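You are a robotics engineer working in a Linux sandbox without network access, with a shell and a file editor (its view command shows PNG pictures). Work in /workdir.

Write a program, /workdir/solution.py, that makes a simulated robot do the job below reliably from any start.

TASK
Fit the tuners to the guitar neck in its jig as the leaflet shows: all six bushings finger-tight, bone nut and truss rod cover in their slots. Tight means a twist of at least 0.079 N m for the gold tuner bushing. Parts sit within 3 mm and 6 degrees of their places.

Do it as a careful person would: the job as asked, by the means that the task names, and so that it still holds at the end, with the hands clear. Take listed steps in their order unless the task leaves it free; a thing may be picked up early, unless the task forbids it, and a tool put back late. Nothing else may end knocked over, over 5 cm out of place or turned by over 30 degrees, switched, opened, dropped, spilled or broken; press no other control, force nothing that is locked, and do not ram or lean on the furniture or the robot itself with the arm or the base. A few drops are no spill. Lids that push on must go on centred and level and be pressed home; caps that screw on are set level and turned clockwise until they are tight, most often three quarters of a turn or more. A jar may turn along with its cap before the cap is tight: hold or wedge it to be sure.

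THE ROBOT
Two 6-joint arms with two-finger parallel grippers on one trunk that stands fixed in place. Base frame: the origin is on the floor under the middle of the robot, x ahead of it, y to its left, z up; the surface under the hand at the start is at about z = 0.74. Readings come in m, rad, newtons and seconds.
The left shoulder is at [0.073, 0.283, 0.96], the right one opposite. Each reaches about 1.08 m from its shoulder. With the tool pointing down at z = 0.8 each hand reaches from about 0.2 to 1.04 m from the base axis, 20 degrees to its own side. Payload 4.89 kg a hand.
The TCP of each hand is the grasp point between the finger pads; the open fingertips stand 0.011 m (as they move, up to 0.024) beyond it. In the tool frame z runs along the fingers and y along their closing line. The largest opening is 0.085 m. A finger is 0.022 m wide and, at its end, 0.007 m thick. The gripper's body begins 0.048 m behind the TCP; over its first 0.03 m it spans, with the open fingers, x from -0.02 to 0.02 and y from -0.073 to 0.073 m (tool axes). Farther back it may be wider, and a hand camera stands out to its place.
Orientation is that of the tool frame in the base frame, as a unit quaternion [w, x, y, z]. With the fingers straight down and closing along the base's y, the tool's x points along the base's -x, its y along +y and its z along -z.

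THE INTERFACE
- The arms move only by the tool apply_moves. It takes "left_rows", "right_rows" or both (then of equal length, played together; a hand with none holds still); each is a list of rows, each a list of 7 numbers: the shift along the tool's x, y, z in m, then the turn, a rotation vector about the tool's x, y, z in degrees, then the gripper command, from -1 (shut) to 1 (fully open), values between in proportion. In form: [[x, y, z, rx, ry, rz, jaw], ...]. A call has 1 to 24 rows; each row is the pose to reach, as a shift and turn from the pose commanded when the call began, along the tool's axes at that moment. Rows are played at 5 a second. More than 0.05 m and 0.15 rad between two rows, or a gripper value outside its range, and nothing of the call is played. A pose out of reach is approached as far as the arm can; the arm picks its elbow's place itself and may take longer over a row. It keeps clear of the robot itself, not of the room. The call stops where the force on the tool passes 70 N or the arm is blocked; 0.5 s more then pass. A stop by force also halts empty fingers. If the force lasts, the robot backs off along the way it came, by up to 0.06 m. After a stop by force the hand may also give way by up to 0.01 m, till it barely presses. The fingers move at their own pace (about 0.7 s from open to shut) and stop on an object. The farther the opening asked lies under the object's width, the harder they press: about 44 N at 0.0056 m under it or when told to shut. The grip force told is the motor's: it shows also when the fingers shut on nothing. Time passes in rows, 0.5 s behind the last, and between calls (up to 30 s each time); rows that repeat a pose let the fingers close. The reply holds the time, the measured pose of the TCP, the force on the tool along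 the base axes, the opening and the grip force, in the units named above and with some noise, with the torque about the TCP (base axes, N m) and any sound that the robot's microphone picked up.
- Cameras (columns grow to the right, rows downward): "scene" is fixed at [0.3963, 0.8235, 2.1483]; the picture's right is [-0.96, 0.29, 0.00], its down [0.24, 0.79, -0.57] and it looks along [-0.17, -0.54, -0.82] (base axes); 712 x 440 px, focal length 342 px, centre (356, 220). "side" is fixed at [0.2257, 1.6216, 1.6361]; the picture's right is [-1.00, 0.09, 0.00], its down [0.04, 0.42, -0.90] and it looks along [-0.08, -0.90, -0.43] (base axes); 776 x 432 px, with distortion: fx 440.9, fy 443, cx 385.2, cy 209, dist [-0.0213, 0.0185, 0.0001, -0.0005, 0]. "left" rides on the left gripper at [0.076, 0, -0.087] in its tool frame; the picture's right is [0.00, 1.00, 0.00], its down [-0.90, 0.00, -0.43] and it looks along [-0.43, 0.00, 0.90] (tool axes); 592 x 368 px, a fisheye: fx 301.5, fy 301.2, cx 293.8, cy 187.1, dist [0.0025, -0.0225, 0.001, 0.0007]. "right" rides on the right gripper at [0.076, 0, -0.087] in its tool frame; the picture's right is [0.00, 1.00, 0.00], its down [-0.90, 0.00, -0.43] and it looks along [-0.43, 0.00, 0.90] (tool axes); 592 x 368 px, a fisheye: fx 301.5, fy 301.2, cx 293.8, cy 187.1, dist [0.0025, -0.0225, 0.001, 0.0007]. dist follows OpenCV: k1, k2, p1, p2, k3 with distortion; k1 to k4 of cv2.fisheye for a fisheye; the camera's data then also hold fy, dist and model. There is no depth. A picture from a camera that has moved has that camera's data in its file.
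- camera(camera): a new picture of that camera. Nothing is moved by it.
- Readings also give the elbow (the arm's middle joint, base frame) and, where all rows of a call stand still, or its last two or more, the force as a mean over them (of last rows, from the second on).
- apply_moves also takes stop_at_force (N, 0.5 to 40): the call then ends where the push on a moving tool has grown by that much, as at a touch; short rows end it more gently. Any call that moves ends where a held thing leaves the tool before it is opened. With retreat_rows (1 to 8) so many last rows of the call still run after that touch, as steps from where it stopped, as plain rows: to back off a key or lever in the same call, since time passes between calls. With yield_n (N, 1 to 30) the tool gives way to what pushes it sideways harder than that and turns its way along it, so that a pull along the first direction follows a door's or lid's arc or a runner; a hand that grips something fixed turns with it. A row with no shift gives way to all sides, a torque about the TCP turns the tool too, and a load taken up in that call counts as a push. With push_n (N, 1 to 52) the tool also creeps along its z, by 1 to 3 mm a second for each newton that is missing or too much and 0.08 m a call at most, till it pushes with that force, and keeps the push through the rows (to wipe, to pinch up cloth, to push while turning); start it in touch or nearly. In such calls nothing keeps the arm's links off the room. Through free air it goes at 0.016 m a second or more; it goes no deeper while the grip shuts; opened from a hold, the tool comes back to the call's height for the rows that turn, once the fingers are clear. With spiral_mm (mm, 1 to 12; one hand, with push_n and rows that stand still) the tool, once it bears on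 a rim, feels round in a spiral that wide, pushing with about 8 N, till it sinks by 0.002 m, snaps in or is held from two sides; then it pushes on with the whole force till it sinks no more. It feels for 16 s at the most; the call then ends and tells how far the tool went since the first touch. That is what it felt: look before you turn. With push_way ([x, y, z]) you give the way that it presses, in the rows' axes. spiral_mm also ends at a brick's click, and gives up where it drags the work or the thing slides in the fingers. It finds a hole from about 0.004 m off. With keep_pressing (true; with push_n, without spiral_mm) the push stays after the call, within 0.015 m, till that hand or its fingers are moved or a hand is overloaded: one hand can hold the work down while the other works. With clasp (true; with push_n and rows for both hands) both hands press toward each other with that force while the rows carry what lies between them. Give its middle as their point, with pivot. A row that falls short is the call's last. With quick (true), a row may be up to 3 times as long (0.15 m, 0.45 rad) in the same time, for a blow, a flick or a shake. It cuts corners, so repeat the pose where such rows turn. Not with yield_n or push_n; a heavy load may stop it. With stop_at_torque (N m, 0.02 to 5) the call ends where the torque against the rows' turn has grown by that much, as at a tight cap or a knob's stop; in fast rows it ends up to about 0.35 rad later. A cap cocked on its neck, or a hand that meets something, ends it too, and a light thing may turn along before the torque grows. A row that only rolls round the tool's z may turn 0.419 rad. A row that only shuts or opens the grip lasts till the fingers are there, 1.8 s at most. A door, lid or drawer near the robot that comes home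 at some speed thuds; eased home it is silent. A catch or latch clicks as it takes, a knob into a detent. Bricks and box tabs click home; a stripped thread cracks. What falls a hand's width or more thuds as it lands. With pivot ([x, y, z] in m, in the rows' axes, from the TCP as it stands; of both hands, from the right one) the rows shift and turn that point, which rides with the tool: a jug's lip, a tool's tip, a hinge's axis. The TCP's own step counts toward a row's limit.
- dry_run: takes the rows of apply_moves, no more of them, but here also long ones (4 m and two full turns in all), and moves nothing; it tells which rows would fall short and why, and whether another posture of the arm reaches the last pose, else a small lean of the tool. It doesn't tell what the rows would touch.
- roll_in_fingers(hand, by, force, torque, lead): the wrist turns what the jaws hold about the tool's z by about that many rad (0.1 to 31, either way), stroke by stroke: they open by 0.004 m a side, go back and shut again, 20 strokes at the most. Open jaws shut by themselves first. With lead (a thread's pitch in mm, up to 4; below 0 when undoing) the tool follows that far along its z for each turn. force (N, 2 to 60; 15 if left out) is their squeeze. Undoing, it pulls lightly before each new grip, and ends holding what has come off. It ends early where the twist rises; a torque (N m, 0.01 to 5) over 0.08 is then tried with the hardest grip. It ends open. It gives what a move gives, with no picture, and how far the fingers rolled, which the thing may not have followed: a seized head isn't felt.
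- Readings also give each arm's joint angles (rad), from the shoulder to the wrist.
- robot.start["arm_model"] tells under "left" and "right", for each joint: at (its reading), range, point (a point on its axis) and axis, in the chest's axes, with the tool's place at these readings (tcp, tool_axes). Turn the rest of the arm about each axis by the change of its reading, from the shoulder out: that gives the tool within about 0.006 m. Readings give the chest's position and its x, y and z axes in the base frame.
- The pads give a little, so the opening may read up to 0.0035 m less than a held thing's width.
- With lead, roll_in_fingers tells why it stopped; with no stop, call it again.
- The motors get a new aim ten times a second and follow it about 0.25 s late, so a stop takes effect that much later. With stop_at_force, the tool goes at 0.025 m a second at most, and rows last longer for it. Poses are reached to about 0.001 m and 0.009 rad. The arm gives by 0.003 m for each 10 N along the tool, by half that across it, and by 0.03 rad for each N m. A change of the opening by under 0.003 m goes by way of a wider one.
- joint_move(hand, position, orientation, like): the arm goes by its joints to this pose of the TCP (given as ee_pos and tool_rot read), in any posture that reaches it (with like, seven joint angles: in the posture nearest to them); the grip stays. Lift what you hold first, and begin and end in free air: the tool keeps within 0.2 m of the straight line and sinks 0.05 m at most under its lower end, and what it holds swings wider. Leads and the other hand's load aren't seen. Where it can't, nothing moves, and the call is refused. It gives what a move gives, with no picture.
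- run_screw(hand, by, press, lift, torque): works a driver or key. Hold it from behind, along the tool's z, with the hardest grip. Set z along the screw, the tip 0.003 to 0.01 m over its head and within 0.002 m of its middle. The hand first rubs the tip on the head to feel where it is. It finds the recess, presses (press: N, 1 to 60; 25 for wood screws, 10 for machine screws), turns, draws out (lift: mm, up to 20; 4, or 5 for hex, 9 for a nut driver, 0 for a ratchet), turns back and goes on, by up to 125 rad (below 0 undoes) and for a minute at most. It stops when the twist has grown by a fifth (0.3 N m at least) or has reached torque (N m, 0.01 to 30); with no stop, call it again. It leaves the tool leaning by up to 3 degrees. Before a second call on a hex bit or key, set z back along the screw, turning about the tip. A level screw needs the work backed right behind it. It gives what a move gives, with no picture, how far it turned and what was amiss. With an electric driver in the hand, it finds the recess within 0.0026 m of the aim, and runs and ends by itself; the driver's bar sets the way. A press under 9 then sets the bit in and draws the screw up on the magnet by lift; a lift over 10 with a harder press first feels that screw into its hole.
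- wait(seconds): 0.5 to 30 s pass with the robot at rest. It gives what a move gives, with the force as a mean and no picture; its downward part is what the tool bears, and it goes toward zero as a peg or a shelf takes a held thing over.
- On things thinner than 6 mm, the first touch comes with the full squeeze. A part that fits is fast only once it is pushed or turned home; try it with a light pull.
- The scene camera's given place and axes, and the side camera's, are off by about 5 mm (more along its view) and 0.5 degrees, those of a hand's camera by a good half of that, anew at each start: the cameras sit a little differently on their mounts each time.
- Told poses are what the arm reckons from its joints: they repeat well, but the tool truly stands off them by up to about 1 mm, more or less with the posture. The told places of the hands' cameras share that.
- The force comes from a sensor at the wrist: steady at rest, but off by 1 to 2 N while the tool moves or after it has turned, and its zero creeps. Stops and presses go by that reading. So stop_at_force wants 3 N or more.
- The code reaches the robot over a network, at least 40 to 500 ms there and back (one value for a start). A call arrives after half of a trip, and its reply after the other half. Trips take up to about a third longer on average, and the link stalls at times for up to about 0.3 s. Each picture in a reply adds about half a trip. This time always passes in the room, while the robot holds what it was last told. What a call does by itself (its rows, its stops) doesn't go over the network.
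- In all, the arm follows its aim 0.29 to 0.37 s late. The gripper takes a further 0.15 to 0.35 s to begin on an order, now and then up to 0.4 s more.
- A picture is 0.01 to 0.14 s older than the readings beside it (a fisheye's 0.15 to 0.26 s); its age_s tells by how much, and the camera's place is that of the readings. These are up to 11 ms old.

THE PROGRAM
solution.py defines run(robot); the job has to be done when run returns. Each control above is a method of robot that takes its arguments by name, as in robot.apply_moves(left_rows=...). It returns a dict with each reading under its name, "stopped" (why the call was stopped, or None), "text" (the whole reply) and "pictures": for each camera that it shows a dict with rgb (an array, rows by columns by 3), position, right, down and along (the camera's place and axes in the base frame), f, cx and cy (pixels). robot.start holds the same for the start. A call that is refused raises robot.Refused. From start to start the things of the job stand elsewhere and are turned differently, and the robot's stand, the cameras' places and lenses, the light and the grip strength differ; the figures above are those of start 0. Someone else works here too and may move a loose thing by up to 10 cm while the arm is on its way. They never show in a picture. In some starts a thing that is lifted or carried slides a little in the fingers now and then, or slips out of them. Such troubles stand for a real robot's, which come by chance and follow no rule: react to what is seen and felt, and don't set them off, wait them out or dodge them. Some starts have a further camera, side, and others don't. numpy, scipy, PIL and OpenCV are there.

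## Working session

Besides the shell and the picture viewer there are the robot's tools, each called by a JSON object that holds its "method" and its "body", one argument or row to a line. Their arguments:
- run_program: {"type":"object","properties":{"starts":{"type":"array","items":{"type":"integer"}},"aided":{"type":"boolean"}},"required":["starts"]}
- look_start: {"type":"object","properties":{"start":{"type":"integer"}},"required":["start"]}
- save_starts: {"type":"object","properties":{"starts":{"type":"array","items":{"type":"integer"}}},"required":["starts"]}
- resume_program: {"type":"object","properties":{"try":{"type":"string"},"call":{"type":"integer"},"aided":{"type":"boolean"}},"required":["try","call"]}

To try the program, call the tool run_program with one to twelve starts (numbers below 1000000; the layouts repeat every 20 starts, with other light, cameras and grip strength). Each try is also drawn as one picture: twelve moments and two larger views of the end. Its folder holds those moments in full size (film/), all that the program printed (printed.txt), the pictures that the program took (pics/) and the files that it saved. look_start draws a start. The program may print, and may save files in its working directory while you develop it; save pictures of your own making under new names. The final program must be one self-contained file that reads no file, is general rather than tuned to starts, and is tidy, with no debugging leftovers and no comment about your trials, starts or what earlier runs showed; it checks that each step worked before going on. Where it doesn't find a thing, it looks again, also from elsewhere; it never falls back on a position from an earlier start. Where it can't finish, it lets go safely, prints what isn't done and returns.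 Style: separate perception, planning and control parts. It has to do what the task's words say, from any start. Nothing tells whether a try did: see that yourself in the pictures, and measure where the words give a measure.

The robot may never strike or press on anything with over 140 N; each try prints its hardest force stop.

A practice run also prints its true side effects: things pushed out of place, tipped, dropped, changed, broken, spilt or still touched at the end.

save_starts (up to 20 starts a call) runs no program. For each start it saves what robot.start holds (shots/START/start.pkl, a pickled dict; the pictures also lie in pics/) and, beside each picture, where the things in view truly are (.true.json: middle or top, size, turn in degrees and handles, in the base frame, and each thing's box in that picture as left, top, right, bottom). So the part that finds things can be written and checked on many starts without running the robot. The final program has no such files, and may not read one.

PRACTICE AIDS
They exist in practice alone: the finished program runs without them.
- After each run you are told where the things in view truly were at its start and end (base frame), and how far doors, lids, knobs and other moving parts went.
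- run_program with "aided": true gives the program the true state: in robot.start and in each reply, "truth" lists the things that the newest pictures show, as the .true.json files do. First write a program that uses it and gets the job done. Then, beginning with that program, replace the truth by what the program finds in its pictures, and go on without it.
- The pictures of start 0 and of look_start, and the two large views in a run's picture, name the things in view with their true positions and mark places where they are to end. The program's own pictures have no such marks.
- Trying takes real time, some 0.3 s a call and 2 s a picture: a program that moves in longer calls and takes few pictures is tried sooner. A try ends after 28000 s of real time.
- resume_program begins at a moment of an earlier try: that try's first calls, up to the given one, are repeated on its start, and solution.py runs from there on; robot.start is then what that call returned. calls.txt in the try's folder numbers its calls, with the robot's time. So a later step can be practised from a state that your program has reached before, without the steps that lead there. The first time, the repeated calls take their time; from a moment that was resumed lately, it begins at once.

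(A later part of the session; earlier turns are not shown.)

View /workdir/tmp/a.png

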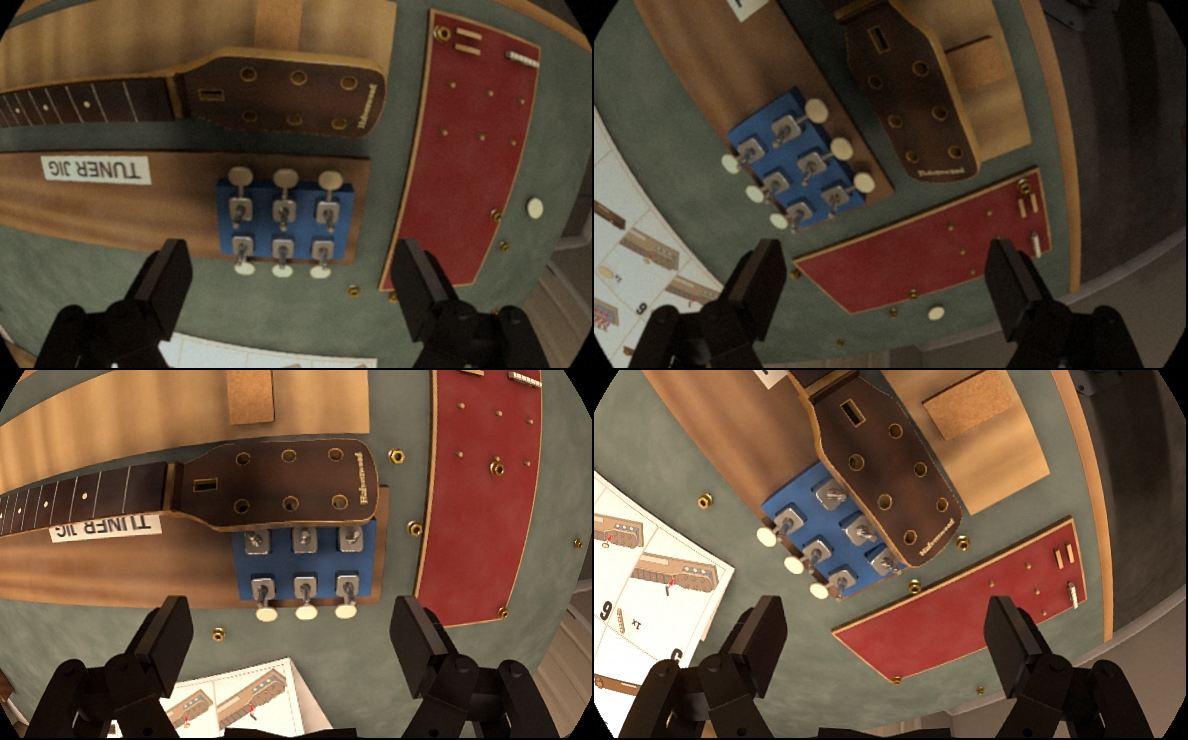

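```bash
cd /workdir && wc -l src/*.py && cat src/a_geometry.py src/b_shapes.py
```

```text
   107 src/a_geometry.py
   207 src/b_shapes.py
   160 src/c_view.py
   135 src/d1_fit.py
   162 src/d2_bench.py
   157 src/d3_parts.py
   169 src/d4_model.py
    81 src/e_arm.py
   256 src/f_plan.py
   129 src/g_hand.py
   178 src/h1_observer.py
   191 src/h2_parts.py
   135 src/h3_neck.py
    67 src/i_run.py
  2134 total
"""Fits six tuners, the neck, six bushings, the bone nut and the truss rod cover, in the leaflet's order.

Parts of this file: geometry, the shapes of the things, perception, planning, control, and the job itself.
Lengths are in metres unless a name or a comment says otherwise.
"""
import contextlib
import functools
import heapq
import itertools

import cv2
import numpy as np
from scipy.optimize import least_squares
from scipy.spatial import ConvexHull
from scipy.spatial.transform import Rotation

# ======================================================================================================================
# Geometry
# ======================================================================================================================

MM = 0.001
X, Y, Z = np.eye(3)
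DOWN = np.diag([-1.0, 1.0, -1.0])  # the tool with its fingers down and its camera toward the robot


def unit(v):
    v = np.asarray(v, float)
    return v / (np.linalg.norm(v, axis=-1, keepdims=True) + 1e-12)


def spin(vector):
    """The rotation matrix of a rotation vector."""
    return cv2.Rodrigues(np.asarray(vector, float))[0]


def turn(axis, degrees):
    return spin(unit(axis) * np.radians(degrees))


def spin_of(matrix):
    return Rotation.from_matrix(matrix).as_rotvec()


def angle_between(a, b):
    return float(np.degrees(np.arctan2(np.linalg.norm(np.cross(a, b)), np.dot(a, b))))


def swing(a, b):
    """The smallest rotation that takes direction a to direction b."""
    axis = np.cross(a, b)
    return turn(axis if np.linalg.norm(axis) > 1e-9 else X, angle_between(a, b))


def mm(*values):
    return np.array(values, float) * MM


class Pose:
    """A place and an orientation. a @ b chains poses; a(points) takes points out of the frame a."""

    def __init__(self, p=(0, 0, 0), R=np.eye(3)):
        self.p, self.R = np.array(p, float), np.array(R, float)

    def __matmul__(self, other):
        return Pose(self(other.p), self.R @ other.R)

    def __call__(self, points):
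        return np.asarray(points, float) @ self.R.T + self.p

    def local(self, points):
        return (np.asarray(points, float) - self.p) @ self.R

    def inverse(self):
        return Pose(-self.p @ self.R, self.R.T)

    def shifted(self, vector):
        return Pose(self.p + vector, self.R)

    def backed(self, distance):
        return self.shifted(-distance * self.R[:, 2])

    def turned(self, matrix, about=None):
        about = self.p if about is None else about
        return Pose(about + matrix @ (self.p - about), matrix @ self.R)

    def halfway(self, other):
        return Pose((self.p + other.p) / 2, self.R @ spin(spin_of(self.R.T @ other.R) / 2))

    def gap(self, other):
        """How far another pose is, in metres and in degrees."""
        return np.linalg.norm(other.p - self.p), np.degrees(np.linalg.norm(spin_of(self.R.T @ other.R)))

    def near(self, other, distance, degrees):
        return np.linalg.norm(other.p - self.p) < distance and self.gap(other)[1] < degrees

    @property
    def yaw(self):
        level = swing(self.R[:, 2], Z) @ self.R
        return float(np.degrees(np.arctan2(level[1, 0], level[0, 0])))

    @property
    def tilt(self):
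        return angle_between(self.R[:, 2], Z)


def upright(p, yaw=0.0):
    return Pose(p, turn(Z, yaw))


# ======================================================================================================================
# The shapes of the things (their measures in mm)
# ======================================================================================================================

TABLE = 0.74  # the height of the bench
NEAREST = 0.33  # how far ahead of the robot a thing on the bench lies at the least
WIDEST = 0.085  # the gripper's largest opening


def oval(width, length=None, centre=(0, 0), count=24, fullness=2.0):
    angles = np.arange(count) * 2 * np.pi / count
    ring = np.column_stack([np.cos(angles), np.sin(angles)])
    ring /= np.linalg.norm(ring, ord=fullness, axis=1, keepdims=True)
    return ring * (width / 2, (length or width) / 2) + centre


def oblong(width, length, radius=0.0, centre=(0, 0)):
    corners = []
    for quarter, signs in enumerate([(1, 1), (-1, 1), (-1, -1), (1, -1)]):
        for angle in np.radians(90 * quarter + np.linspace(0, 90, 5 if radius else 1)):
            corners.append(np.multiply(signs, [width / 2 - radius, length / 2 - radius])
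                           + radius * np.array([np.cos(angle), np.sin(angle)]))
    return np.array(corners) + centre


def at_height(outline, height):
    return np.column_stack([outline, np.full(len(outline), height)])


def prism(outline, low, high):
    return np.vstack([at_height(outline, low), at_height(outline, high)])


def box(xs, ys, zs):
    return np.array(list(itertools.product(xs, ys, zs)), float)


class Solid:
    """A convex body, given by its corners."""

    def __init__(self, corners):
        self.hull = ConvexHull(np.asarray(corners) * MM)
        self.corners = self.hull.points[self.hull.vertices]
        self.planes = np.unique(self.hull.equations.round(7), axis=0)

    def crossed(self, points, rays):
        """Which of the rays from these points pass through the body."""
        height = points @ self.planes[:, :3].T + self.planes[:, 3] + 0.1 * MM
        slope = rays @ self.planes[:, :3].T
        reach = -height / np.where(np.abs(slope) < 1e-9, 1e-9, slope)
        enter = np.where(slope < -1e-9, reach, 0).max(1)
        return np.where(slope > -1e-9, reach, np.inf).min(1) > enter

    def edges(self):
        """The ends of each edge and the normals of the two faces that meet in it."""
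        hull = self.hull
        for face, neighbours in enumerate(hull.neighbors):
            for corner, other in enumerate(neighbours):
                first, second = hull.equations[[face, other], :3]
                if other > face and first @ second < 0.9999:
                    yield *hull.points[np.delete(hull.simplices[face], corner)], first, second

    def skin(self, spacing):
        """Points spread over the surface, with the corners among them."""
        points = [self.corners]
        for triangle in self.hull.points[self.hull.simplices]:
            count = int(np.linalg.norm(triangle - np.roll(triangle, 1, 0), axis=1).max() / spacing) + 1
            a, b = np.nonzero(np.add.outer(np.arange(count + 1), np.arange(count + 1)) <= count)
            points.append(np.column_stack([a, b, count - a - b]) / count @ triangle)
        points = np.vstack(points)
        return np.vstack([self.corners, points[np.unique(np.round(points / spacing), axis=0, return_index=True)[1]]])


class Shape:
    """Convex bodies and lines drawn on them, with points spread along the edges that a camera may see."""

    def __init__(self, name, bodies, lines=(), spacing=1.5):
        self.name, self.solids = name, [Solid(corners) for corners in bodies]
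        self.corners = np.vstack([solid.corners for solid in self.solids])
        extent = np.vstack([self.corners, *(line * MM for line, _ in lines)])
        self.middle = (extent.min(0) + extent.max(0)) / 2
        self.radius = np.linalg.norm(extent - self.middle, axis=1).max()
        edges = [(*edge, index) for index, solid in enumerate(self.solids) for edge in solid.edges()]
        for line, facing in lines:
            edges += [(a * MM, b * MM, facing, facing, -1) for a, b in zip(line, np.roll(line, -1, 0))]
        rows = []
        for a, b, first, second, index in edges:
            count = max(1, round(np.linalg.norm(b - a) / (spacing * MM)))
            rows += [(a + (b - a) * (k + 0.5) / count, (b - a) / count, first, second, index) for k in range(count)]
        self.points, self.steps, self.first, self.second, self.owner = (np.array(column) for column in zip(*rows))
        self.sharp = (np.sum(self.first * self.second, 1) < 0.72) | (self.owner < 0)
        skins = [solid.skin(max(self.radius / 16, 2 * MM)) for solid in self.solids]
        self.skin, self.skin_owner = np.vstack(skins), np.repeat(range(len(skins)), [len(skin) for skin in skins])

    def bodies(self, pose):
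        return [pose(solid.corners) for solid in self.solids]

    def visible(self, eye):
        """The indices of the edge points seen from a place in the shape's frame, and which of them are outline."""
        rays = eye - self.points
        first, second = np.sum(self.first * rays, 1) > 0, np.sum(self.second * rays, 1) > 0
        chosen = np.flatnonzero((first != second) | (first & self.sharp))
        for index, solid in enumerate(self.solids):
            hidden = solid.crossed(self.points[chosen], unit(rays[chosen])) & (self.owner[chosen] != index)
            chosen = chosen[~hidden]
        return chosen, (first != second)[chosen]


# A tuner stands on its body, with its post up along z and its button toward -y.
TUNER = Shape("tuner", [
    np.vstack([prism(oblong(20, 22, 3.5), 0, 2), at_height(oblong(19.3, 21.3, 3.3), 12)]),
    prism(oval(9), 12, 19),
    np.vstack([prism(oval(6), 19, 38.5), at_height(oval(4), 40)]),
    prism(oval(4, count=12, centre=(0, 8)), 10.5, 22) @ np.array([[1, 0, 0], [0, 0, 1], [0, -1, 0]]),
    np.vstack([prism(oval(20.6, 16.2, (0, -29.5), fullness=2.25), 7, 9),
               prism(oval(18.4, 14, (0, -29.5), fullness=2.25), 5, 11)])])

# A bushing stands on its sleeve, with its hexagon up and two of the flats across y.
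BUSHING = Shape("bushing", [prism(oval(9), 0, 3), prism(oval(15), 3, 4.2), prism(oval(13.6, count=6), 4.2, 11)],
                [(at_height(oval(7), 11), Z), (at_height(oval(7), 0), -Z)], spacing=1.0)

# The nut is long along y. Across its top run the strings' slots, with lands between them; they notch its sides.
NUT = Shape("nut", [prism(oblong(6, 43), 0, 8.6)])
LANDS_AND_SLOTS = np.arange(-21, 22, 3.5).clip(-20, 20)[:, None] * Y * MM
ON_TOP = box((-1, 0, 1), (0,), (8.6,))[:, None] * MM + LANDS_AND_SLOTS
ON_SIDE = box((3,), (0,), (8, 8.3, 8.6))[:, None] * MM + LANDS_AND_SLOTS

# The cover stands on its tab and is long along x.
COVER = Shape("cover", [prism(oblong(17, 7), 0, 6),
                        np.vstack([prism(oval(38, 24, count=36, fullness=2.2), 6, 8.5),
                                   prism(oval(35, 21, count=36, fullness=2.2), 6, 10)])])

# The jig's frame lies amid the pockets on top of the blue block, the neck's amid the holes on top of the headstock.
# In both, x runs away from the heel. The board under the neck has the frame that the neck has on it.
HOLES = np.array([(along, across, 0) for along in (-38, 0, 38) for across in (-21, 21)]) * MM
BLOCK = Shape("block", [prism(oblong(124, 76), -21, 0)],
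              [(at_height(oblong(21.3, 23.3, 3, hole[:2] / MM), 0), Z) for hole in HOLES], spacing=2.5)
PLANK = Shape("plank", [box((-591, 79), (-62, 62), (-33, -21))], spacing=4)
JIG = Shape("jig", [PLANK.corners / MM, BLOCK.corners / MM, box((-591, -485), (-50, 50), (-21, 23))], spacing=50)
BOARD = Shape("board", [box((-591, 79), (-45, 45), (-38, -26)), box((-40, 0), (-36, 36), (-26, -14)),
                        box((-571, -440), (-36, 36), (-26, -14))], spacing=50)


# Pale or golden marks: the jig's label; the neck's logo, its row of inlays, and the rings round its holes.
LABEL = box((-300, -135), (24, 59), (-21,)) * MM
NECK_MARKS = [box((53, 62), (-24, 24), (0,)) * MM, box((-571, -180), (-3, 3), (10.5,)) * MM,
              *(at_height(oval(12), 0) * MM + hole for hole in HOLES)]

# The headstock's face has a pale binding round it and a pale rim round the cover's slot.
BINDING = np.array([(-90, 21.6), (-80, 25.2), (-70, 30.1), (-62, 34.7), (-52, 36.6), (0, 35), (50, 35.9), (59, 34.4),
                    (64, 29.6), (67.5, 20), (69.9, 5)])
FACE = Shape("face", [prism(oblong(21.1, 11, centre=(-69, 0)), -0.1, 0)],
             [(at_height(oblong(18.5, 8.3, centre=(-69, 0)), 0), Z),
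              *((at_height(np.vstack([half, half[::-1] * (1, -1)]), 0), Z)
                for half in (BINDING, BINDING * (1.007, 1) + (0.6, 1.2)))])
FRETS = 648 * 2 ** (-np.arange(1, 13) / 12) - 751.4
FRETBOARD = Shape("fretboard",
                  [np.vstack([box((-103.4,), (-22, 22), (5.3, 10.5)), box((-571,), (-29, 29), (5.3, 10.5))])],
                  [(at_height(oblong(1.8, 42, centre=(along, 0)), 11), Z) for along in FRETS], spacing=3)
NECK = Shape("neck", [np.vstack([box((-60, 71), (-37.5, 37.5), (-14, 0)), box((-90,), (-22, 22), (-14, 0))]),
                      box((-96.6, -91), (-22, 22), (-14, 9)), box((-104, -96), (-22, 22), (-14, 5.3)),
                      np.vstack([FRETBOARD.corners, FRETBOARD.corners - mm(0, 0, 19)]) / MM], spacing=50)

# The tray's frame is the middle of its red top. It bears six pegs, two rails and the nut's stand.
TRAY_TOP = Shape("tray", [prism(oblong(320, 146), -10, 0)], [(at_height(oblong(312, 138), 0), Z)], spacing=4)
WORK_PLACE = mm(60, -80, 0)
TRAY = Shape("tray", [prism(oblong(320, 146), -10, 0), prism(oblong(8, 26, centre=(-136, 36)), 0, 4),
                      *(prism(oblong(5, 28, centre=(x, -37)), 0, 7) for x in (-143.5, -128.5)),
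                      *(prism(oval(5, centre=(x, y), count=8), 0, 8) for x in (-92, -46) for y in (-46, 0, 46))],
             spacing=50)


def fingertip(opening):
    """How far the fingertips stand beyond the TCP."""
    return (24.4 - 13.8 * ((opening / MM - 8) / 77) ** 2) * MM


def hand_bodies(opening):
    """The hand as convex bodies in the tool's frame, in mm: its fingers, its palm, and what lies behind them."""
    inner, tip = opening / MM / 2, fingertip(opening) / MM
    fingers, palm = [], [box((-20, 20), (-45, 45), (-80, -52))]
    for side in ((1, -1, 1), (1, 1, 1)):
        fingers += [box((-11, 11), (inner, inner + 7), (tip - 38, tip)) * side,
                    box((-11, 11), (inner + 7, inner + 14), (tip - 46, tip - 6)) * side]
        palm.append(np.vstack([box((-18, 18), (inner + 6, inner + 33), (tip - 44,)),
                               box((-20, 20), (12, 64 + inner / 4), (-52, -75))]) * side)
    return fingers, palm, [prism(oval(80, count=12), -200, -95), box((-56, -20), (-15, 15), (-120, -83)),
                           box((20, 98), (-18, 18), (-115, -83))]


@functools.cache
def hand_skin(millimetres):
    """Points on the hand's surface at an opening."""
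    return np.vstack([Solid(body).skin(spacing) for bodies, spacing in zip(hand_bodies(millimetres * MM), mm(3, 7, 9))
                      for body in bodies])


# Where the parts go, in the jig's frame. A bushing's seat is where it comes to rest on its post before it is turned.
HEADSTOCK = Pose(mm(0, 0, 22))
SEATS = {TUNER: [upright(hole - mm(0, 0, 4), 180 * (hole[1] > 0)) for hole in HOLES],
         BUSHING: [HEADSTOCK.shifted(hole + mm(0, 0, 3)) for hole in HOLES],
         NUT: [HEADSTOCK @ upright(mm(-100, 0, 5.3), 180)],
         COVER: [HEADSTOCK @ Pose(mm(-69, 0, -6))]}
THREAD, PITCH = 6 * MM, 1 * MM
TORQUE = 0.16  # N m, twice what counts as tight
```

```bash
cd /workdir && cat src/f_plan.py
```

```text
def lack_of_height(skyline, points):
    """By how much points must rise to pass well over everything."""
    return max(0.012 - skyline.gap(points, 3), ABOVE_ALL - points[:, 2].min())


def free_height(hand, goal, skyline):
    """The height of the TCP at which a hand, with what it holds, passes over everything on its way to a goal."""
    heights = []
    for tool in [hand.pose] + hand.arm.path(hand.pose, goal, 0.02, 12):
        points = hand.arm.skin(tool, hand.width, hand.opening)
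        if hand.grasp:
            points = np.vstack([points, (tool @ hand.grasp.held)(hand.grasp.shape.skin)])
        heights.append(tool.p[2] + lack_of_height(skyline, points))
    return max(heights)


def vantage(hand, skyline, target, bearing=0.0, tilt=0.0, off=8.0, distance=0.16):
    """A free pose in reach from which a hand's camera sees a target, or None.

    The tool turns by bearing from the arm's direction and points out by tilt; the line of sight lies off beyond that.
    """
    for share, more, farther in itertools.product((1, 0.5, 0), (0, 10, 20, 30), (0, 0.02, 0.05, 0.09)):
        matrix = turn(Z, hand.arm.heading(target) + share * bearing) @ turn(Y, -tilt - more) @ DOWN
        ray = matrix @ turn(Y, -off) @ Z
        tool = Pose(target - (distance + farther) * ray - matrix @ hand.camera.mount.p, matrix)
        if hand.arm.reaches(tool) and lack_of_height(skyline, hand.arm.skin(tool, hand.opening, WIDEST)) <= 0:
            return tool
    return None


# ---- Taking hold of a part

class Pinch:
    """A way to hold a part: across one of its solids, on its axis at a height, closing at one of some yaws (mm).

    depths: how far the fingertips may reach beyond that place, the best first. seats: whether it serves for fitting.
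    """

    def __init__(self, solid, height, width, depths, yaws=None, cost=0.0, seats=True):
        self.solid, self.centre, self.width = solid, mm(0, 0, height), width * MM
        self.depths, self.yaws, self.cost, self.seats = mm(*depths), yaws, cost, seats

    def closing_lines(self, pose):
        """The directions, level or nearly, along which the fingers may close."""
        level = np.degrees(np.arctan2(pose.R[2, 0], -pose.R[2, 1])) if pose.tilt > 1 else 0.0
        yaws = np.array(self.yaws) if self.yaws else level + np.arange(0, 180, 15)
        lines = [pose.R @ turn(Z, yaw) @ X for yaw in [*yaws, *yaws + 180]]
        return [line for line in lines if abs(line[2]) < 0.25]


PINCHES = {TUNER: [Pinch(2, 30, 6, (9, 6, 3))],
           BUSHING: [Pinch(2, 8, 11.8, (5, 4, 2.5), (30, 90, 150)), Pinch(2, 8, 12.5, (5, 4, 2.5), cost=0.6),
                     Pinch(1, 3.6, 15, (5, 3.5, 2.3), cost=2.1)],
           NUT: [Pinch(0, 5.5, 6, (2.3,), (0,)),
                 Pinch(0, 4.3, 43, (3, 1.5, 0, -2.3), (90,), cost=3.0, seats=False)],
           COVER: [Pinch(1, 7.5, 24, (3.5, 2.5), (90,)), Pinch(1, 7.5, 38, (3.5, 2.5), (0,), cost=1.5)]}


class Grasp:
    """A hand's hold on a part: the part's pose in the tool's frame, its width, and the opening that frees it."""

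    def __init__(self, hand, shape, held, width, opening, cost=0.0):
        self.hand, self.shape, self.held, self.width, self.opening, self.cost = hand, shape, held, width, opening, cost

    def tool(self, pose):
        """The tool's pose that goes with a pose of the part."""
        return pose @ self.held.inverse()

    def reaches(self, tool):
        return all(self.hand.arm.reaches(pose) for pose in (tool, tool.backed(HOVER), tool.shifted(Z * 0.06)))


def tool_matrix(line, lean):
    """The tool's orientation that closes along a line and leans about it by so many degrees from straight down."""
    along = turn(line, lean) @ unit(line * line[2] - Z)
    return np.column_stack([np.cross(line, along), line, along])


def between_pads(points, tip, spare):
    """Which points, in the tool's frame, lie between the pads if these are taken larger by a spare length."""
    return (np.abs(points[:, 0]) < 11 * MM + spare) & (points[:, 2] < tip + spare)


def square_holds(shape, pose, to_seat=False):
    """The tool's poses in a part's own pinches, as (cost, width, pose), the best first."""
    options, slant = [], 58 if to_seat else 180  # the most degrees that the tool may be off the part's axis
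    for pinch in filter(lambda pinch: pinch.seats or not to_seat, PINCHES[shape]):
        for line, lean in itertools.product(pinch.closing_lines(pose), np.arange(-60, 61, 7.5)):
            matrix = tool_matrix(line, lean)
            askew = angle_between(matrix[:, 2], -pose.R[:, 2])
            cost = pinch.cost + (min(askew, 60) / 25) ** 2 + (lean / 35) ** 2 + 4 * abs(line[2]) + 0.2 * matrix[0, 0]
            for depth in pinch.depths if askew <= slant else ():
                shallow = (pinch.depths[0] - depth) / (4 * MM)
                shallow += 3 * (shape is BUSHING and 50 < askew < 130 and depth < 3 * MM)  # it would be squeezed out
                options += [(cost + shallow + (aside / (6 * MM)) ** 2, pinch, matrix, aside, depth)
                            for aside in mm(0, 3, -3, 6, -6, 8.5, -8.5)]
    for cost, pinch, matrix, aside, depth in sorted(options, key=lambda option: option[0]):
        tip = fingertip(pinch.width)
        tool = Pose(pose(pinch.centre) + matrix @ [aside, 0, depth - tip], matrix)
        rest = (tool.inverse() @ pose)(shape.skin[shape.skin_owner != pinch.solid])
        wider = between_pads(rest, tip, 1 * MM) & (np.abs(rest[:, 1]) > pinch.width / 2)
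        if not wider.any() and rest[:, 2].min(initial=tip) >= tip - 42 * MM:
            yield cost, pinch.width, tool


def rough_holds(shape, pose):
    """Any poses of the tool in which the pads meet a part at two places that face each other, the best first."""
    options, skin, middle = [], pose(shape.skin), pose(shape.skin.mean(0))
    for yaw, lean in itertools.product(range(0, 360, 6), (0, 15, -15, 30, -30)):
        frame = Pose(middle, tool_matrix(turn(Z, yaw) @ X, lean))
        points = frame.local(skin)
        for aside, tip in itertools.product(mm(0, 4, -4, 7, -7, 10, -10, 14, -14), mm(8, 4, 2, 0, -2, -4)):
            sure, near = (points[between_pads(points - aside * X, tip, spare)] for spare in mm(-1.5, 1))
            if len(sure) < 12:
                continue
            low, high = sure[:, 1].min(), sure[:, 1].max()
            first, second = (sure[np.abs(sure[:, 1] - side) < 0.4 * MM][:, ::2] for side in (low, high))
            offset = np.max([first.min(0) - second.max(0), second.min(0) - first.max(0), (0, 0)], axis=0)
            skew, width = np.linalg.norm(offset) / (high - low + 1e-9), high - low
            if skew < 0.25 and width > 5 * MM and np.ptp(near[:, 1]) < width + 0.7 * MM:
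                lever = np.linalg.norm(first.mean(0) + second.mean(0)) / 2
                cost = 10 * skew + lever / (5 * MM) + (lean / 25) ** 2 + abs(aside) / (8 * MM) - tip / (4 * MM)
                options.append((cost, width, frame @ Pose([aside, (low + high) / 2, tip - fingertip(width)])))
    return sorted(options, key=lambda option: option[0])


def grasps(hands, shape, pose, holds, relief, shunned):
    """The holds on a part that are free and in reach, as grasps, the best first. The first hand is preferred."""
    ready, order = [], itertools.count()
    for cost, width, tool in holds:
        while ready and ready[0][0] <= cost:
            yield heapq.heappop(ready)[2]
        sides = width / 2 + mm(-1.5, 1, 3.5, 6)
        if relief.gap(tool(box(mm(*range(-11, 12, 2)), [*sides, *-sides], (fingertip(width),)))) < 1 * MM:
            continue
        cost += 3 * sum(tool.near(other, 0.015, 25) for other in shunned)
        for hand in filter(lambda hand: hand.arm.reaches(tool), hands):
            for room, margin, tight in ((6 * MM, 3, 0.0), (4 * MM, 2, 0.5), (2.5 * MM, 1, 1.5)):
                grasp = Grasp(hand, shape, tool.inverse() @ pose, width, width + 2 * room,
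                              cost + tight + (hand is not hands[0]))
                if relief.gap(hand.arm.skin(tool, grasp.opening), margin) >= 1 * MM and grasp.reaches(tool):
                    heapq.heappush(ready, (grasp.cost, next(order), grasp))
                    break
    yield from (entry[2] for entry in sorted(ready))


# ---- Putting a part in its seat, or down on the tray

class Seating:
    """How a part goes into its seat (mm).

    yaws: those that it may have there. drop: how far above it the fingers may let go. slack: how far above that
    the hand may stop with the part surely in. hops: the places to try, the nearest first, while it bears on a rim.
    """

    def __init__(self, yaws, drop, slack, hops):
        self.yaws, self.drop, self.slack = yaws, drop * MM, slack * MM
        self.hops = sorted(hops * MM, key=np.linalg.norm)[:13]


GRID = box(range(-2, 3), range(-2, 3), (0,))
SEATING = {TUNER: Seating((0,), 0, 1.8, 1.3 * GRID), BUSHING: Seating(range(0, 360, 15), 5, 4, 1.8 * GRID),
           NUT: Seating((0,), 2.6, 1.2, box((0, 0.7, -0.7, 1.3, -1.3, 2, -2), (0,), (0,))),
           COVER: Seating((0, 180), 3, 2.2, 1.1 * GRID)}


def shortfall(grasp, tool, relief):
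    """How far above this pose the hand meets something on its way down; below zero if it has room to spare."""
    return -relief.gap(grasp.hand.arm.skin(tool, grasp.width, grasp.width + 8 * MM), 2)


def placement(grasp, jig, numbers, relief):
    """The best seat for a part in this grasp, as (cost, its number, the part's pose in the jig's frame), or None."""
    seating, options = SEATING[grasp.shape], []
    for number in numbers:
        for seat in (SEATS[grasp.shape][number] @ upright((0, 0, 0), yaw) for yaw in seating.yaws):
            tool = grasp.tool(jig @ seat)
            if grasp.reaches(tool) and (short := shortfall(grasp, tool, relief)) <= seating.drop:
                stretch, roll, _ = grasp.hand.arm.posture(tool)
                options.append((max(short / MM + 3, 0) / 3 + abs(roll) / 400 + stretch ** 8 / 2, number, seat))
        if options:
            break
    return min(options, key=lambda option: option[0], default=None)


def plan_fit(candidates, jig, numbers, relief):
    """Among grasps, the one that best takes its part straight to a seat, or None."""
    best, least = None, np.inf
    for grasp in itertools.islice(candidates, 250):
        if grasp.cost + 0.3 > least:
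            break
        option = placement(grasp, jig, numbers, relief)
        if option and grasp.cost + option[0] < least:
            best, least = grasp, grasp.cost + option[0]
    return best


def landings(grasp, pose):
    """Ways to let a part down by tipping the tool about its closing line, as (cost, the part's orientation)."""
    tips = box(mm(-11, 11), (0,), (fingertip(grasp.width),))
    for degrees in np.arange(-120, 121, 7.5):
        part = pose.turned(turn(grasp.tool(pose).R[:, 1], degrees))
        tool = grasp.tool(part)
        if tool.tilt >= 120:
            still, lean = steadied(grasp.shape, part)
            fall = max(part(grasp.shape.corners)[:, 2].min() - tool(tips)[:, 2].min() + 1 * MM, 0)
            if lean <= (16 if grasp.shape is NUT else 25) and fall < 8 * MM:
                yield still.tilt / 10 + lean / 8 + fall / (1.5 * MM), part.R


def tray_spot(grasp, matrix, tray, relief):
    """The tool's pose that lets a part down on the free end of the tray in an orientation, but for its yaw; or None."""
    shape, arm = grasp.shape, grasp.hand.arm
    places = [tray(mm(x, y, 0)) for x in (40, 10, 70, 100) for y in (-25, 0, 25)]
    rings = [at_height(oval(width), 1) * MM for width in (20, 50, 80)]
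    places.sort(key=lambda place: -sum(relief.gap(place + ring, 10) > 0 for ring in rings))
    for place in places:
        outward = arm.heading(place) - np.degrees(np.arctan2(-matrix[1, 2], -matrix[0, 2]))
        for yaw in sorted(range(-180, 180, 30), key=abs):
            part = Pose(place, turn(Z, outward + yaw) @ matrix)
            part = part.shifted(place - part(shape.middle))
            part = part.shifted(Z * (place[2] - part(shape.corners)[:, 2].min()))
            tool = grasp.tool(part)
            short = max(shortfall(grasp, tool, relief) + 1 * MM, 0)
            if grasp.reaches(tool) and short < 9 * MM and relief.gap(part(shape.skin), 10) > -1 * MM:
                return tool.shifted(Z * short)
    return None


def plan_set_down(candidates, pose, tray, relief):
    """Among grasps, the one that lets a part down on the tray most nearly upright: (grasp, the tool's pose) or None."""
    distinct = {}
    for grasp in itertools.islice(candidates, 1500):
        distinct.setdefault((grasp.hand, *np.round(grasp.held.p / MM), *np.round(grasp.held.R[:, 2], 2)), grasp)
    options = [(cost + grasp.cost / 2, grasp, matrix) for grasp in itertools.islice(distinct.values(), 250)
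               for cost, matrix in landings(grasp, pose)]
    for _, grasp, matrix in sorted(options, key=lambda option: option[0])[:30]:
        if tool := tray_spot(grasp, matrix, tray, relief):
            return grasp, tool
    return None


def plan_handling(bench, hands, lead, shunned):
    """What to do with a part: (grasp, None) to fit it, (grasp, the tool's pose) to lay it on the tray, or None."""
    shape, pose = lead.shape, lead.pose
    around, jig, tray = (bench.relief(place, lead) for place in (lead.place, bench.jig.p, bench.tray.p))

    def free(holds):
        return grasps(hands, shape, pose, holds, around, shunned)

    if grasp := plan_fit(free(square_holds(shape, pose, to_seat=True)), bench.jig, bench.open_seats(shape), jig):
        return grasp, None
    return (plan_set_down(free(square_holds(shape, pose)), pose, bench.tray, tray)
            or plan_set_down(free(rough_holds(shape, pose)), pose, bench.tray, tray))
```

```bash
cd /workdir && cat src/g_hand.py src/h1_observer.py
```

```text
# ======================================================================================================================
# Control
# ======================================================================================================================

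class Setback(Exception):
    """A step did not come out as planned."""


class Hand:
    """Moves one arm and its gripper, and takes pictures with its camera."""

    def __init__(self, robot, side, readings):
        self.robot, self.side, self.readings = robot, side, readings
        self.arm = Arm(robot.start, side)
        self.camera = Camera(robot.start["pictures"][side], self.pose)
        self.home = Pose([0.42, 0.55 if side == "left" else -0.55, 1.0], DOWN)
        self.aim, self.width = self.pose, WIDEST  # the pose and the opening that it has been told
        self.grasp = None  # its hold on the part that it carries

    def read(self, name):
        return self.readings[f"{self.side}_{name}"]

    @property
    def pose(self):
        w, x, y, z = self.read("tool_rot")
        return Pose(self.read("ee_pos"), Rotation.from_quat([x, y, z, w]).as_matrix())

    @property
    def opening(self):
        return self.read("opening")

    def holds(self, width):
        return max(width - 4.5 * MM, 1.5 * MM) < self.opening < width + 3 * MM

    def check_hold(self):
        if not self.holds(self.grasp.width):
            raise Setback(f"the {self.grasp.shape.name} has left the fingers")

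    def call(self, control, **arguments):
        try:
            reply = getattr(self.robot, control)(**arguments)
        except self.robot.Refused as refusal:
            raise Setback(f"{control} was refused: {refusal}") from refusal
        self.readings.update(reply)
        self.aim = self.pose
        return reply

    def play(self, poses, **options):
        """Plays poses as rows, in as many calls as they need. Returns why it was stopped, or None."""
        poses = list(poses)
        while poses:
            back, rows = self.aim.inverse(), []
            while poses and len(rows) < 24:
                step = back @ poses[0]
                twist = np.degrees(spin_of(step.R))
                if rows and np.linalg.norm(twist) > 170:
                    break
                rows.append([*step.p.tolist(), *twist.tolist(), float(2 * self.width / WIDEST - 1)])
                last = poses.pop(0)
            if stopped := self.call("apply_moves", **{f"{self.side}_rows": rows}, **options)["stopped"]:
                return stopped
            if last.gap(self.pose)[0] < 3 * MM:  # the joints move in small steps, so half of a miss is taken as real
                self.aim = last.halfway(self.pose)
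        return None

    def go(self, *goals, step=0.02, step_degrees=7.5, rest=1):
        """Moves in straight lines through the goals."""
        poses, start = [], self.aim
        for goal in goals:
            poses += self.arm.path(start, goal, step, step_degrees)
            poses += poses[-1:] * (rest if goal is goals[-1] else 1)
            start = goal
        if stopped := self.play(poses, quick=bool(step > 0.04 or step_degrees > 8)):
            raise Setback(f"the {self.side} hand was stopped: {stopped}")

    def travel(self, goal, height, pace=1.0):
        """Goes up to a height that is free, across, and down to the goal."""
        here = self.aim
        top = max(height, min(here.p[2], goal.p[2]))
        stops = [pose.shifted(Z * (top - pose.p[2])) for pose in (here, goal) if pose.p[2] < top - 0.002]
        self.go(*stops, goal, step=0.05 * pace, step_degrees=16 * pace, rest=2)
        if not self.pose.near(goal, 0.01, 4):
            self.arm.balked.append(goal)
            raise Setback(f"the {self.side} hand fell short of its goal")

    def swing_to(self, goal):
        """Goes through free air by the arm's joints, where a straight line fails."""
        x, y, z, w = Rotation.from_matrix(goal.R).as_quat().tolist()
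        self.call("joint_move", hand=self.side, position=goal.p.tolist(), orientation=[w, x, y, z],
                  like=list(self.robot.start[f"{self.side}_joint angles"]))

    def settle(self, goal):
        """Moves to a goal nearby and takes out what the move leaves over."""
        for _ in range(3):
            if self.aim.near(goal, 0.3 * MM, 0.3):
                break
            self.go(goal, step=0.01)

    def feel(self, goal, force=4.0, step=1.5 * MM):
        """Moves toward a goal until the hand meets something. Tells whether it did."""
        return self.play(self.arm.path(self.aim, goal, step, 2) + [goal], stop_at_force=force) is not None

    def grip(self, width):
        self.width = float(np.clip(width, 0, WIDEST))
        self.play([self.aim] * 2)

    def let_go(self, opening):
        """Opens the fingers and draws them back."""
        self.grasp = None
        self.grip(opening)
        self.go(self.aim.backed(HOVER), step=0.012, rest=2)

    def twist(self, radians, torque):
        """Turns a bushing on its thread by up to an angle, stroke by stroke. Tells whether the torque was reached."""
        way, left = np.sign(radians), abs(radians)
        while left > 0.5:
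            reply = self.call("roll_in_fingers", hand=self.side, by=float(way * min(left, 30)), force=15, torque=torque,
                              lead=float(way * PITCH / MM))
            self.width = self.opening
            if reply["stopped"]:
                return "torque" in reply["stopped"]
            left -= max(abs(reply["fingers rolled"]), 1)
        return False

    def look(self):
        picture = self.robot.camera(camera=self.side)["pictures"][self.side]
        return View(picture, self.pose, self.opening, self.camera)


# Ways to look at a place, as (bearing, tilt, off, distance) for vantage.
FROM_ABOVE = [(0, 0, 8, 0.16)]
FROM_AFAR = [(0, 0, 15, 0.32), (0, 15, 15, 0.3)]
FROM_TWO_SIDES = [(-50, 24, 12, 0.15), (50, 24, 12, 0.15)]
FROM_THREE_SIDES = [FROM_TWO_SIDES[0], *FROM_ABOVE, FROM_TWO_SIDES[1]]
FROM_ALL_ROUND = [(-90, 0, 15, 0.16), (-70, 22, 10, 0.17), (0, -25, 25, 0.17), (20, 15, 20, 0.17), (90, 0, 15, 0.16)]


class Observer:
    """Takes the hands round the bench to look at things, and keeps the knowledge of the bench up to date."""

    def __init__(self, robot):
        readings = dict(robot.start)
        self.left, self.right = self.hands = [Hand(robot, side, readings) for side in ("left", "right")]
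        self.bench = Bench()
        self.sweeps = 0
        self.gauge = None  # the hand whose camera has measured the jig since that was last touched

    # ---- Getting about

    def move(self, hand, goal, pace=1.0):
        """Takes a hand to a pose over everything on the bench, with the other hand out of its way."""
        other = self.left if hand is self.right else self.right
        if not other.grasp:
            self.park(other)
        hand.travel(goal, free_height(hand, goal, self.bench.skyline()), pace)

    def park(self, hand):
        """Takes a hand to its side of the bench: by a high way, or else by a low one, or else by its joints."""
        for least in (0.95, TABLE):
            with contextlib.suppress(Setback):
                if apart(hand.pose.p, hand.home.p) > 0.01:
                    hand.travel(hand.home, max(least, free_height(hand, hand.home, self.bench.skyline())))
                return
        if hand.pose.p[2] < 0.92:
            raise Setback(f"the {hand.side} hand cannot get out of the way")
        hand.swing_to(hand.home)

    def hand_for(self, place):
        """The hand that reaches a place from above; the left one, on the side of the parts, if both do."""
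        return next((hand for hand in self.hands if hand.arm.reaches(Pose(place + 0.1 * Z, DOWN))),
                    min(self.hands, key=lambda hand: apart(place, hand.arm.base)))

    def look_from(self, hand, tool):
        self.move(hand, tool)
        if hand.width < WIDEST:
            hand.grip(WIDEST)
        return hand.look()

    def look(self, hand, target, ways):
        """Views of a target from those of the ways that the hand can take, the steepest first."""
        skyline = self.bench.skyline()
        tools = list(filter(None, (vantage(hand, skyline, target, *way) for way in ways)))
        if not tools:
            raise Setback(f"the {hand.side} hand has no view of the place {np.round(target, 2)}")
        views = [self.look_from(hand, tool) for tool in tools]
        return sorted(views, key=lambda view: -unit(view.pose.p - target)[2])

    # ---- The large things

    def survey(self):
        """Finds the large things, sets both cameras right by the headstock's rings, and finds leads to the parts."""
        bench = self.bench
        bench.tray = self.overlook()
        views = self.sweep()
        bench.jig = find_jig(views)
        if not bench.jig:
            raise Setback("the jig is not in sight")
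        bench.leaflet = find_leaflet(views, bench.jig.p + 0.45 * X)
        bench.neck = self.find_neck(bench.jig @ Pose(mm(-40, 160, 0)))
        for hand in (self.right, self.left):
            bench.neck = bench.board = self.calibrate(hand, bench.neck)
        bench.tray = fit_slab(views, TRAY_TOP, bench.tray) or bench.tray
        bench.jig = fit_slab(views, BLOCK, bench.jig) or bench.jig
        bench.glance(views, bench.tray(WORK_PLACE), 0.42)
        bench.surveyed = True

    def overlook(self):
        """The pose of the red tray, from high up."""
        views = []
        for hand, place in ((self.left, (0.5, 0.15)), (self.left, (0.65, 0.3)), (self.right, (0.55, -0.15))):
            views.append(self.look_from(hand, Pose([*place, 1.1], DOWN)))
            if tray := find_tray(views):
                return tray
        raise Setback("the tray is not in sight")

    def sweep(self):
        """Views from above of the whole work place, each time from other places."""
        views, shift = [], turn(Z, 137 * self.sweeps) @ X * min(0.04 * self.sweeps, 0.08)
        self.sweeps += 1
        for hand, aside in ((self.left, 60), (self.right, -250)):
            for ahead in (-150, -10, 130):
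                tool = Pose(self.bench.tray(mm(ahead, aside, 230)) + shift, DOWN)
                while not hand.arm.reaches(tool) and apart(tool.p, hand.home.p) > 0.02:
                    tool = tool.shifted(0.01 * unit(hand.home.p - tool.p))
                views.append(self.look_from(hand, tool))
        return views

    def find_neck(self, near):
        """The neck's pose, looked for round a pose that is near it, and then farther off."""
        near = upright([*near.p[:2], TABLE + 38 * MM], near.yaw)
        for along, across in ((0, 0), (0, 100), (0, -100), (-120, 0), (120, 0)):
            around = near @ Pose(mm(along, across, 0))
            views = self.look(self.right, around.p, [(-30, 0, 15, 0.24), (30, 10, 15, 0.24)])
            if neck := find_headstock(views, around, (0.32, 0.28), range(-30, 31, 2), mm(0, -12, -24, 12, 24, 40)):
                return neck
        raise Setback("the neck is not in sight")

    def calibrate(self, hand, neck):
        """Finds how a hand's camera sits on its mount, together with the neck's exact pose, which it returns."""
        views = self.look(hand, neck.p, FROM_ALL_ROUND)
        for along in (70, -70):
            views += self.look(hand, neck(mm(along, 0, 0)), FROM_ABOVE)
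        if neck := fit_headstock(views, upright(neck.p, neck.yaw), camera=hand.camera):
            return neck
        raise Setback(f"the {hand.side} camera does not make out the headstock's rings")

    def measure_jig(self, hand, views=()):
        """Makes the jig's pose that in a hand's own measure: by the block, or by the headstock that lies on it."""
        if self.gauge is hand and not views:
            return
        bench = self.bench
        shape, offset = (FACE, HEADSTOCK) if bench.neck_fitted else (BLOCK, Pose())
        last = bench.jig @ offset
        found = views and fit_slab(views, shape, last, rise=3, least=0.43)
        for ways in (FROM_THREE_SIDES, FROM_AFAR, FROM_ALL_ROUND):
            if not found:
                views = self.look(hand, last.p, ways)
                last = search_slab(views, shape, last)
                found = ways is not FROM_AFAR and fit_slab(views, shape, last, rise=3, least=0.4)
        if not found:
            raise Setback("the jig is not in sight")
        bench.jig, self.gauge = found @ offset.inverse(), hand
        if bench.neck_fitted:
            bench.neck = found

    # ---- The small parts

    def find(self, shape):
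        """Follows the leads, and renews them when they give out, until a part of this shape has been seen closely."""
        bench = self.bench
        for attempt in range(1, 21):
            lead = bench.best_lead(shape)
            if attempt % 7 == 0 or not lead or bench.promise(lead, shape) < 0.01:
                bench.glance(self.sweep(), bench.tray(WORK_PLACE), 0.42)
                continue
            place, sure = lead.place, bench.promise(lead, shape) > 0.14
            bench.setbacks.append(place)  # until the look has shown otherwise
            bench.study(self.look(self.hand_for(place), place, FROM_THREE_SIDES), place, shape)
            found = bench.known_near(place)
            if wanted := [lead for lead in found if lead.shape is shape]:
                bench.setbacks.pop()
                return wanted[0]
            if sure and not found:
                self.look_round(place)
        raise Setback(f"no {shape.name} is in sight")

    def look_round(self, place):
        """Renews the leads round a place where a part has gone missing."""
        place = np.array([*place[:2], TABLE])
        self.bench.glance(self.look(self.hand_for(place), place, FROM_AFAR), place, 0.2)

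    def inspect(self, shape, numbers, hand=None):
        """Looks at some seats and notes which are filled. Returns the poses of their parts, None for an empty one."""
        bench, poses = self.bench, [None] * len(numbers)
        centre = np.mean([bench.seat(shape, number)(shape.middle) for number in numbers], axis=0)
        hand = hand or self.hand_for(centre)
        for ways in (FROM_TWO_SIDES if len(numbers) == 1 else FROM_THREE_SIDES, FROM_ALL_ROUND):
            if not all(poses):
                views = self.look(hand, centre, ways)
                self.measure_jig(hand, views)
                poses = [pose or find_seated(views, shape, bench.seat(shape, number))
                         for pose, number in zip(poses, numbers)]
        for pose, number in zip(poses, numbers):
            bench.note_seat(shape, number, bool(pose))
        return poses
```

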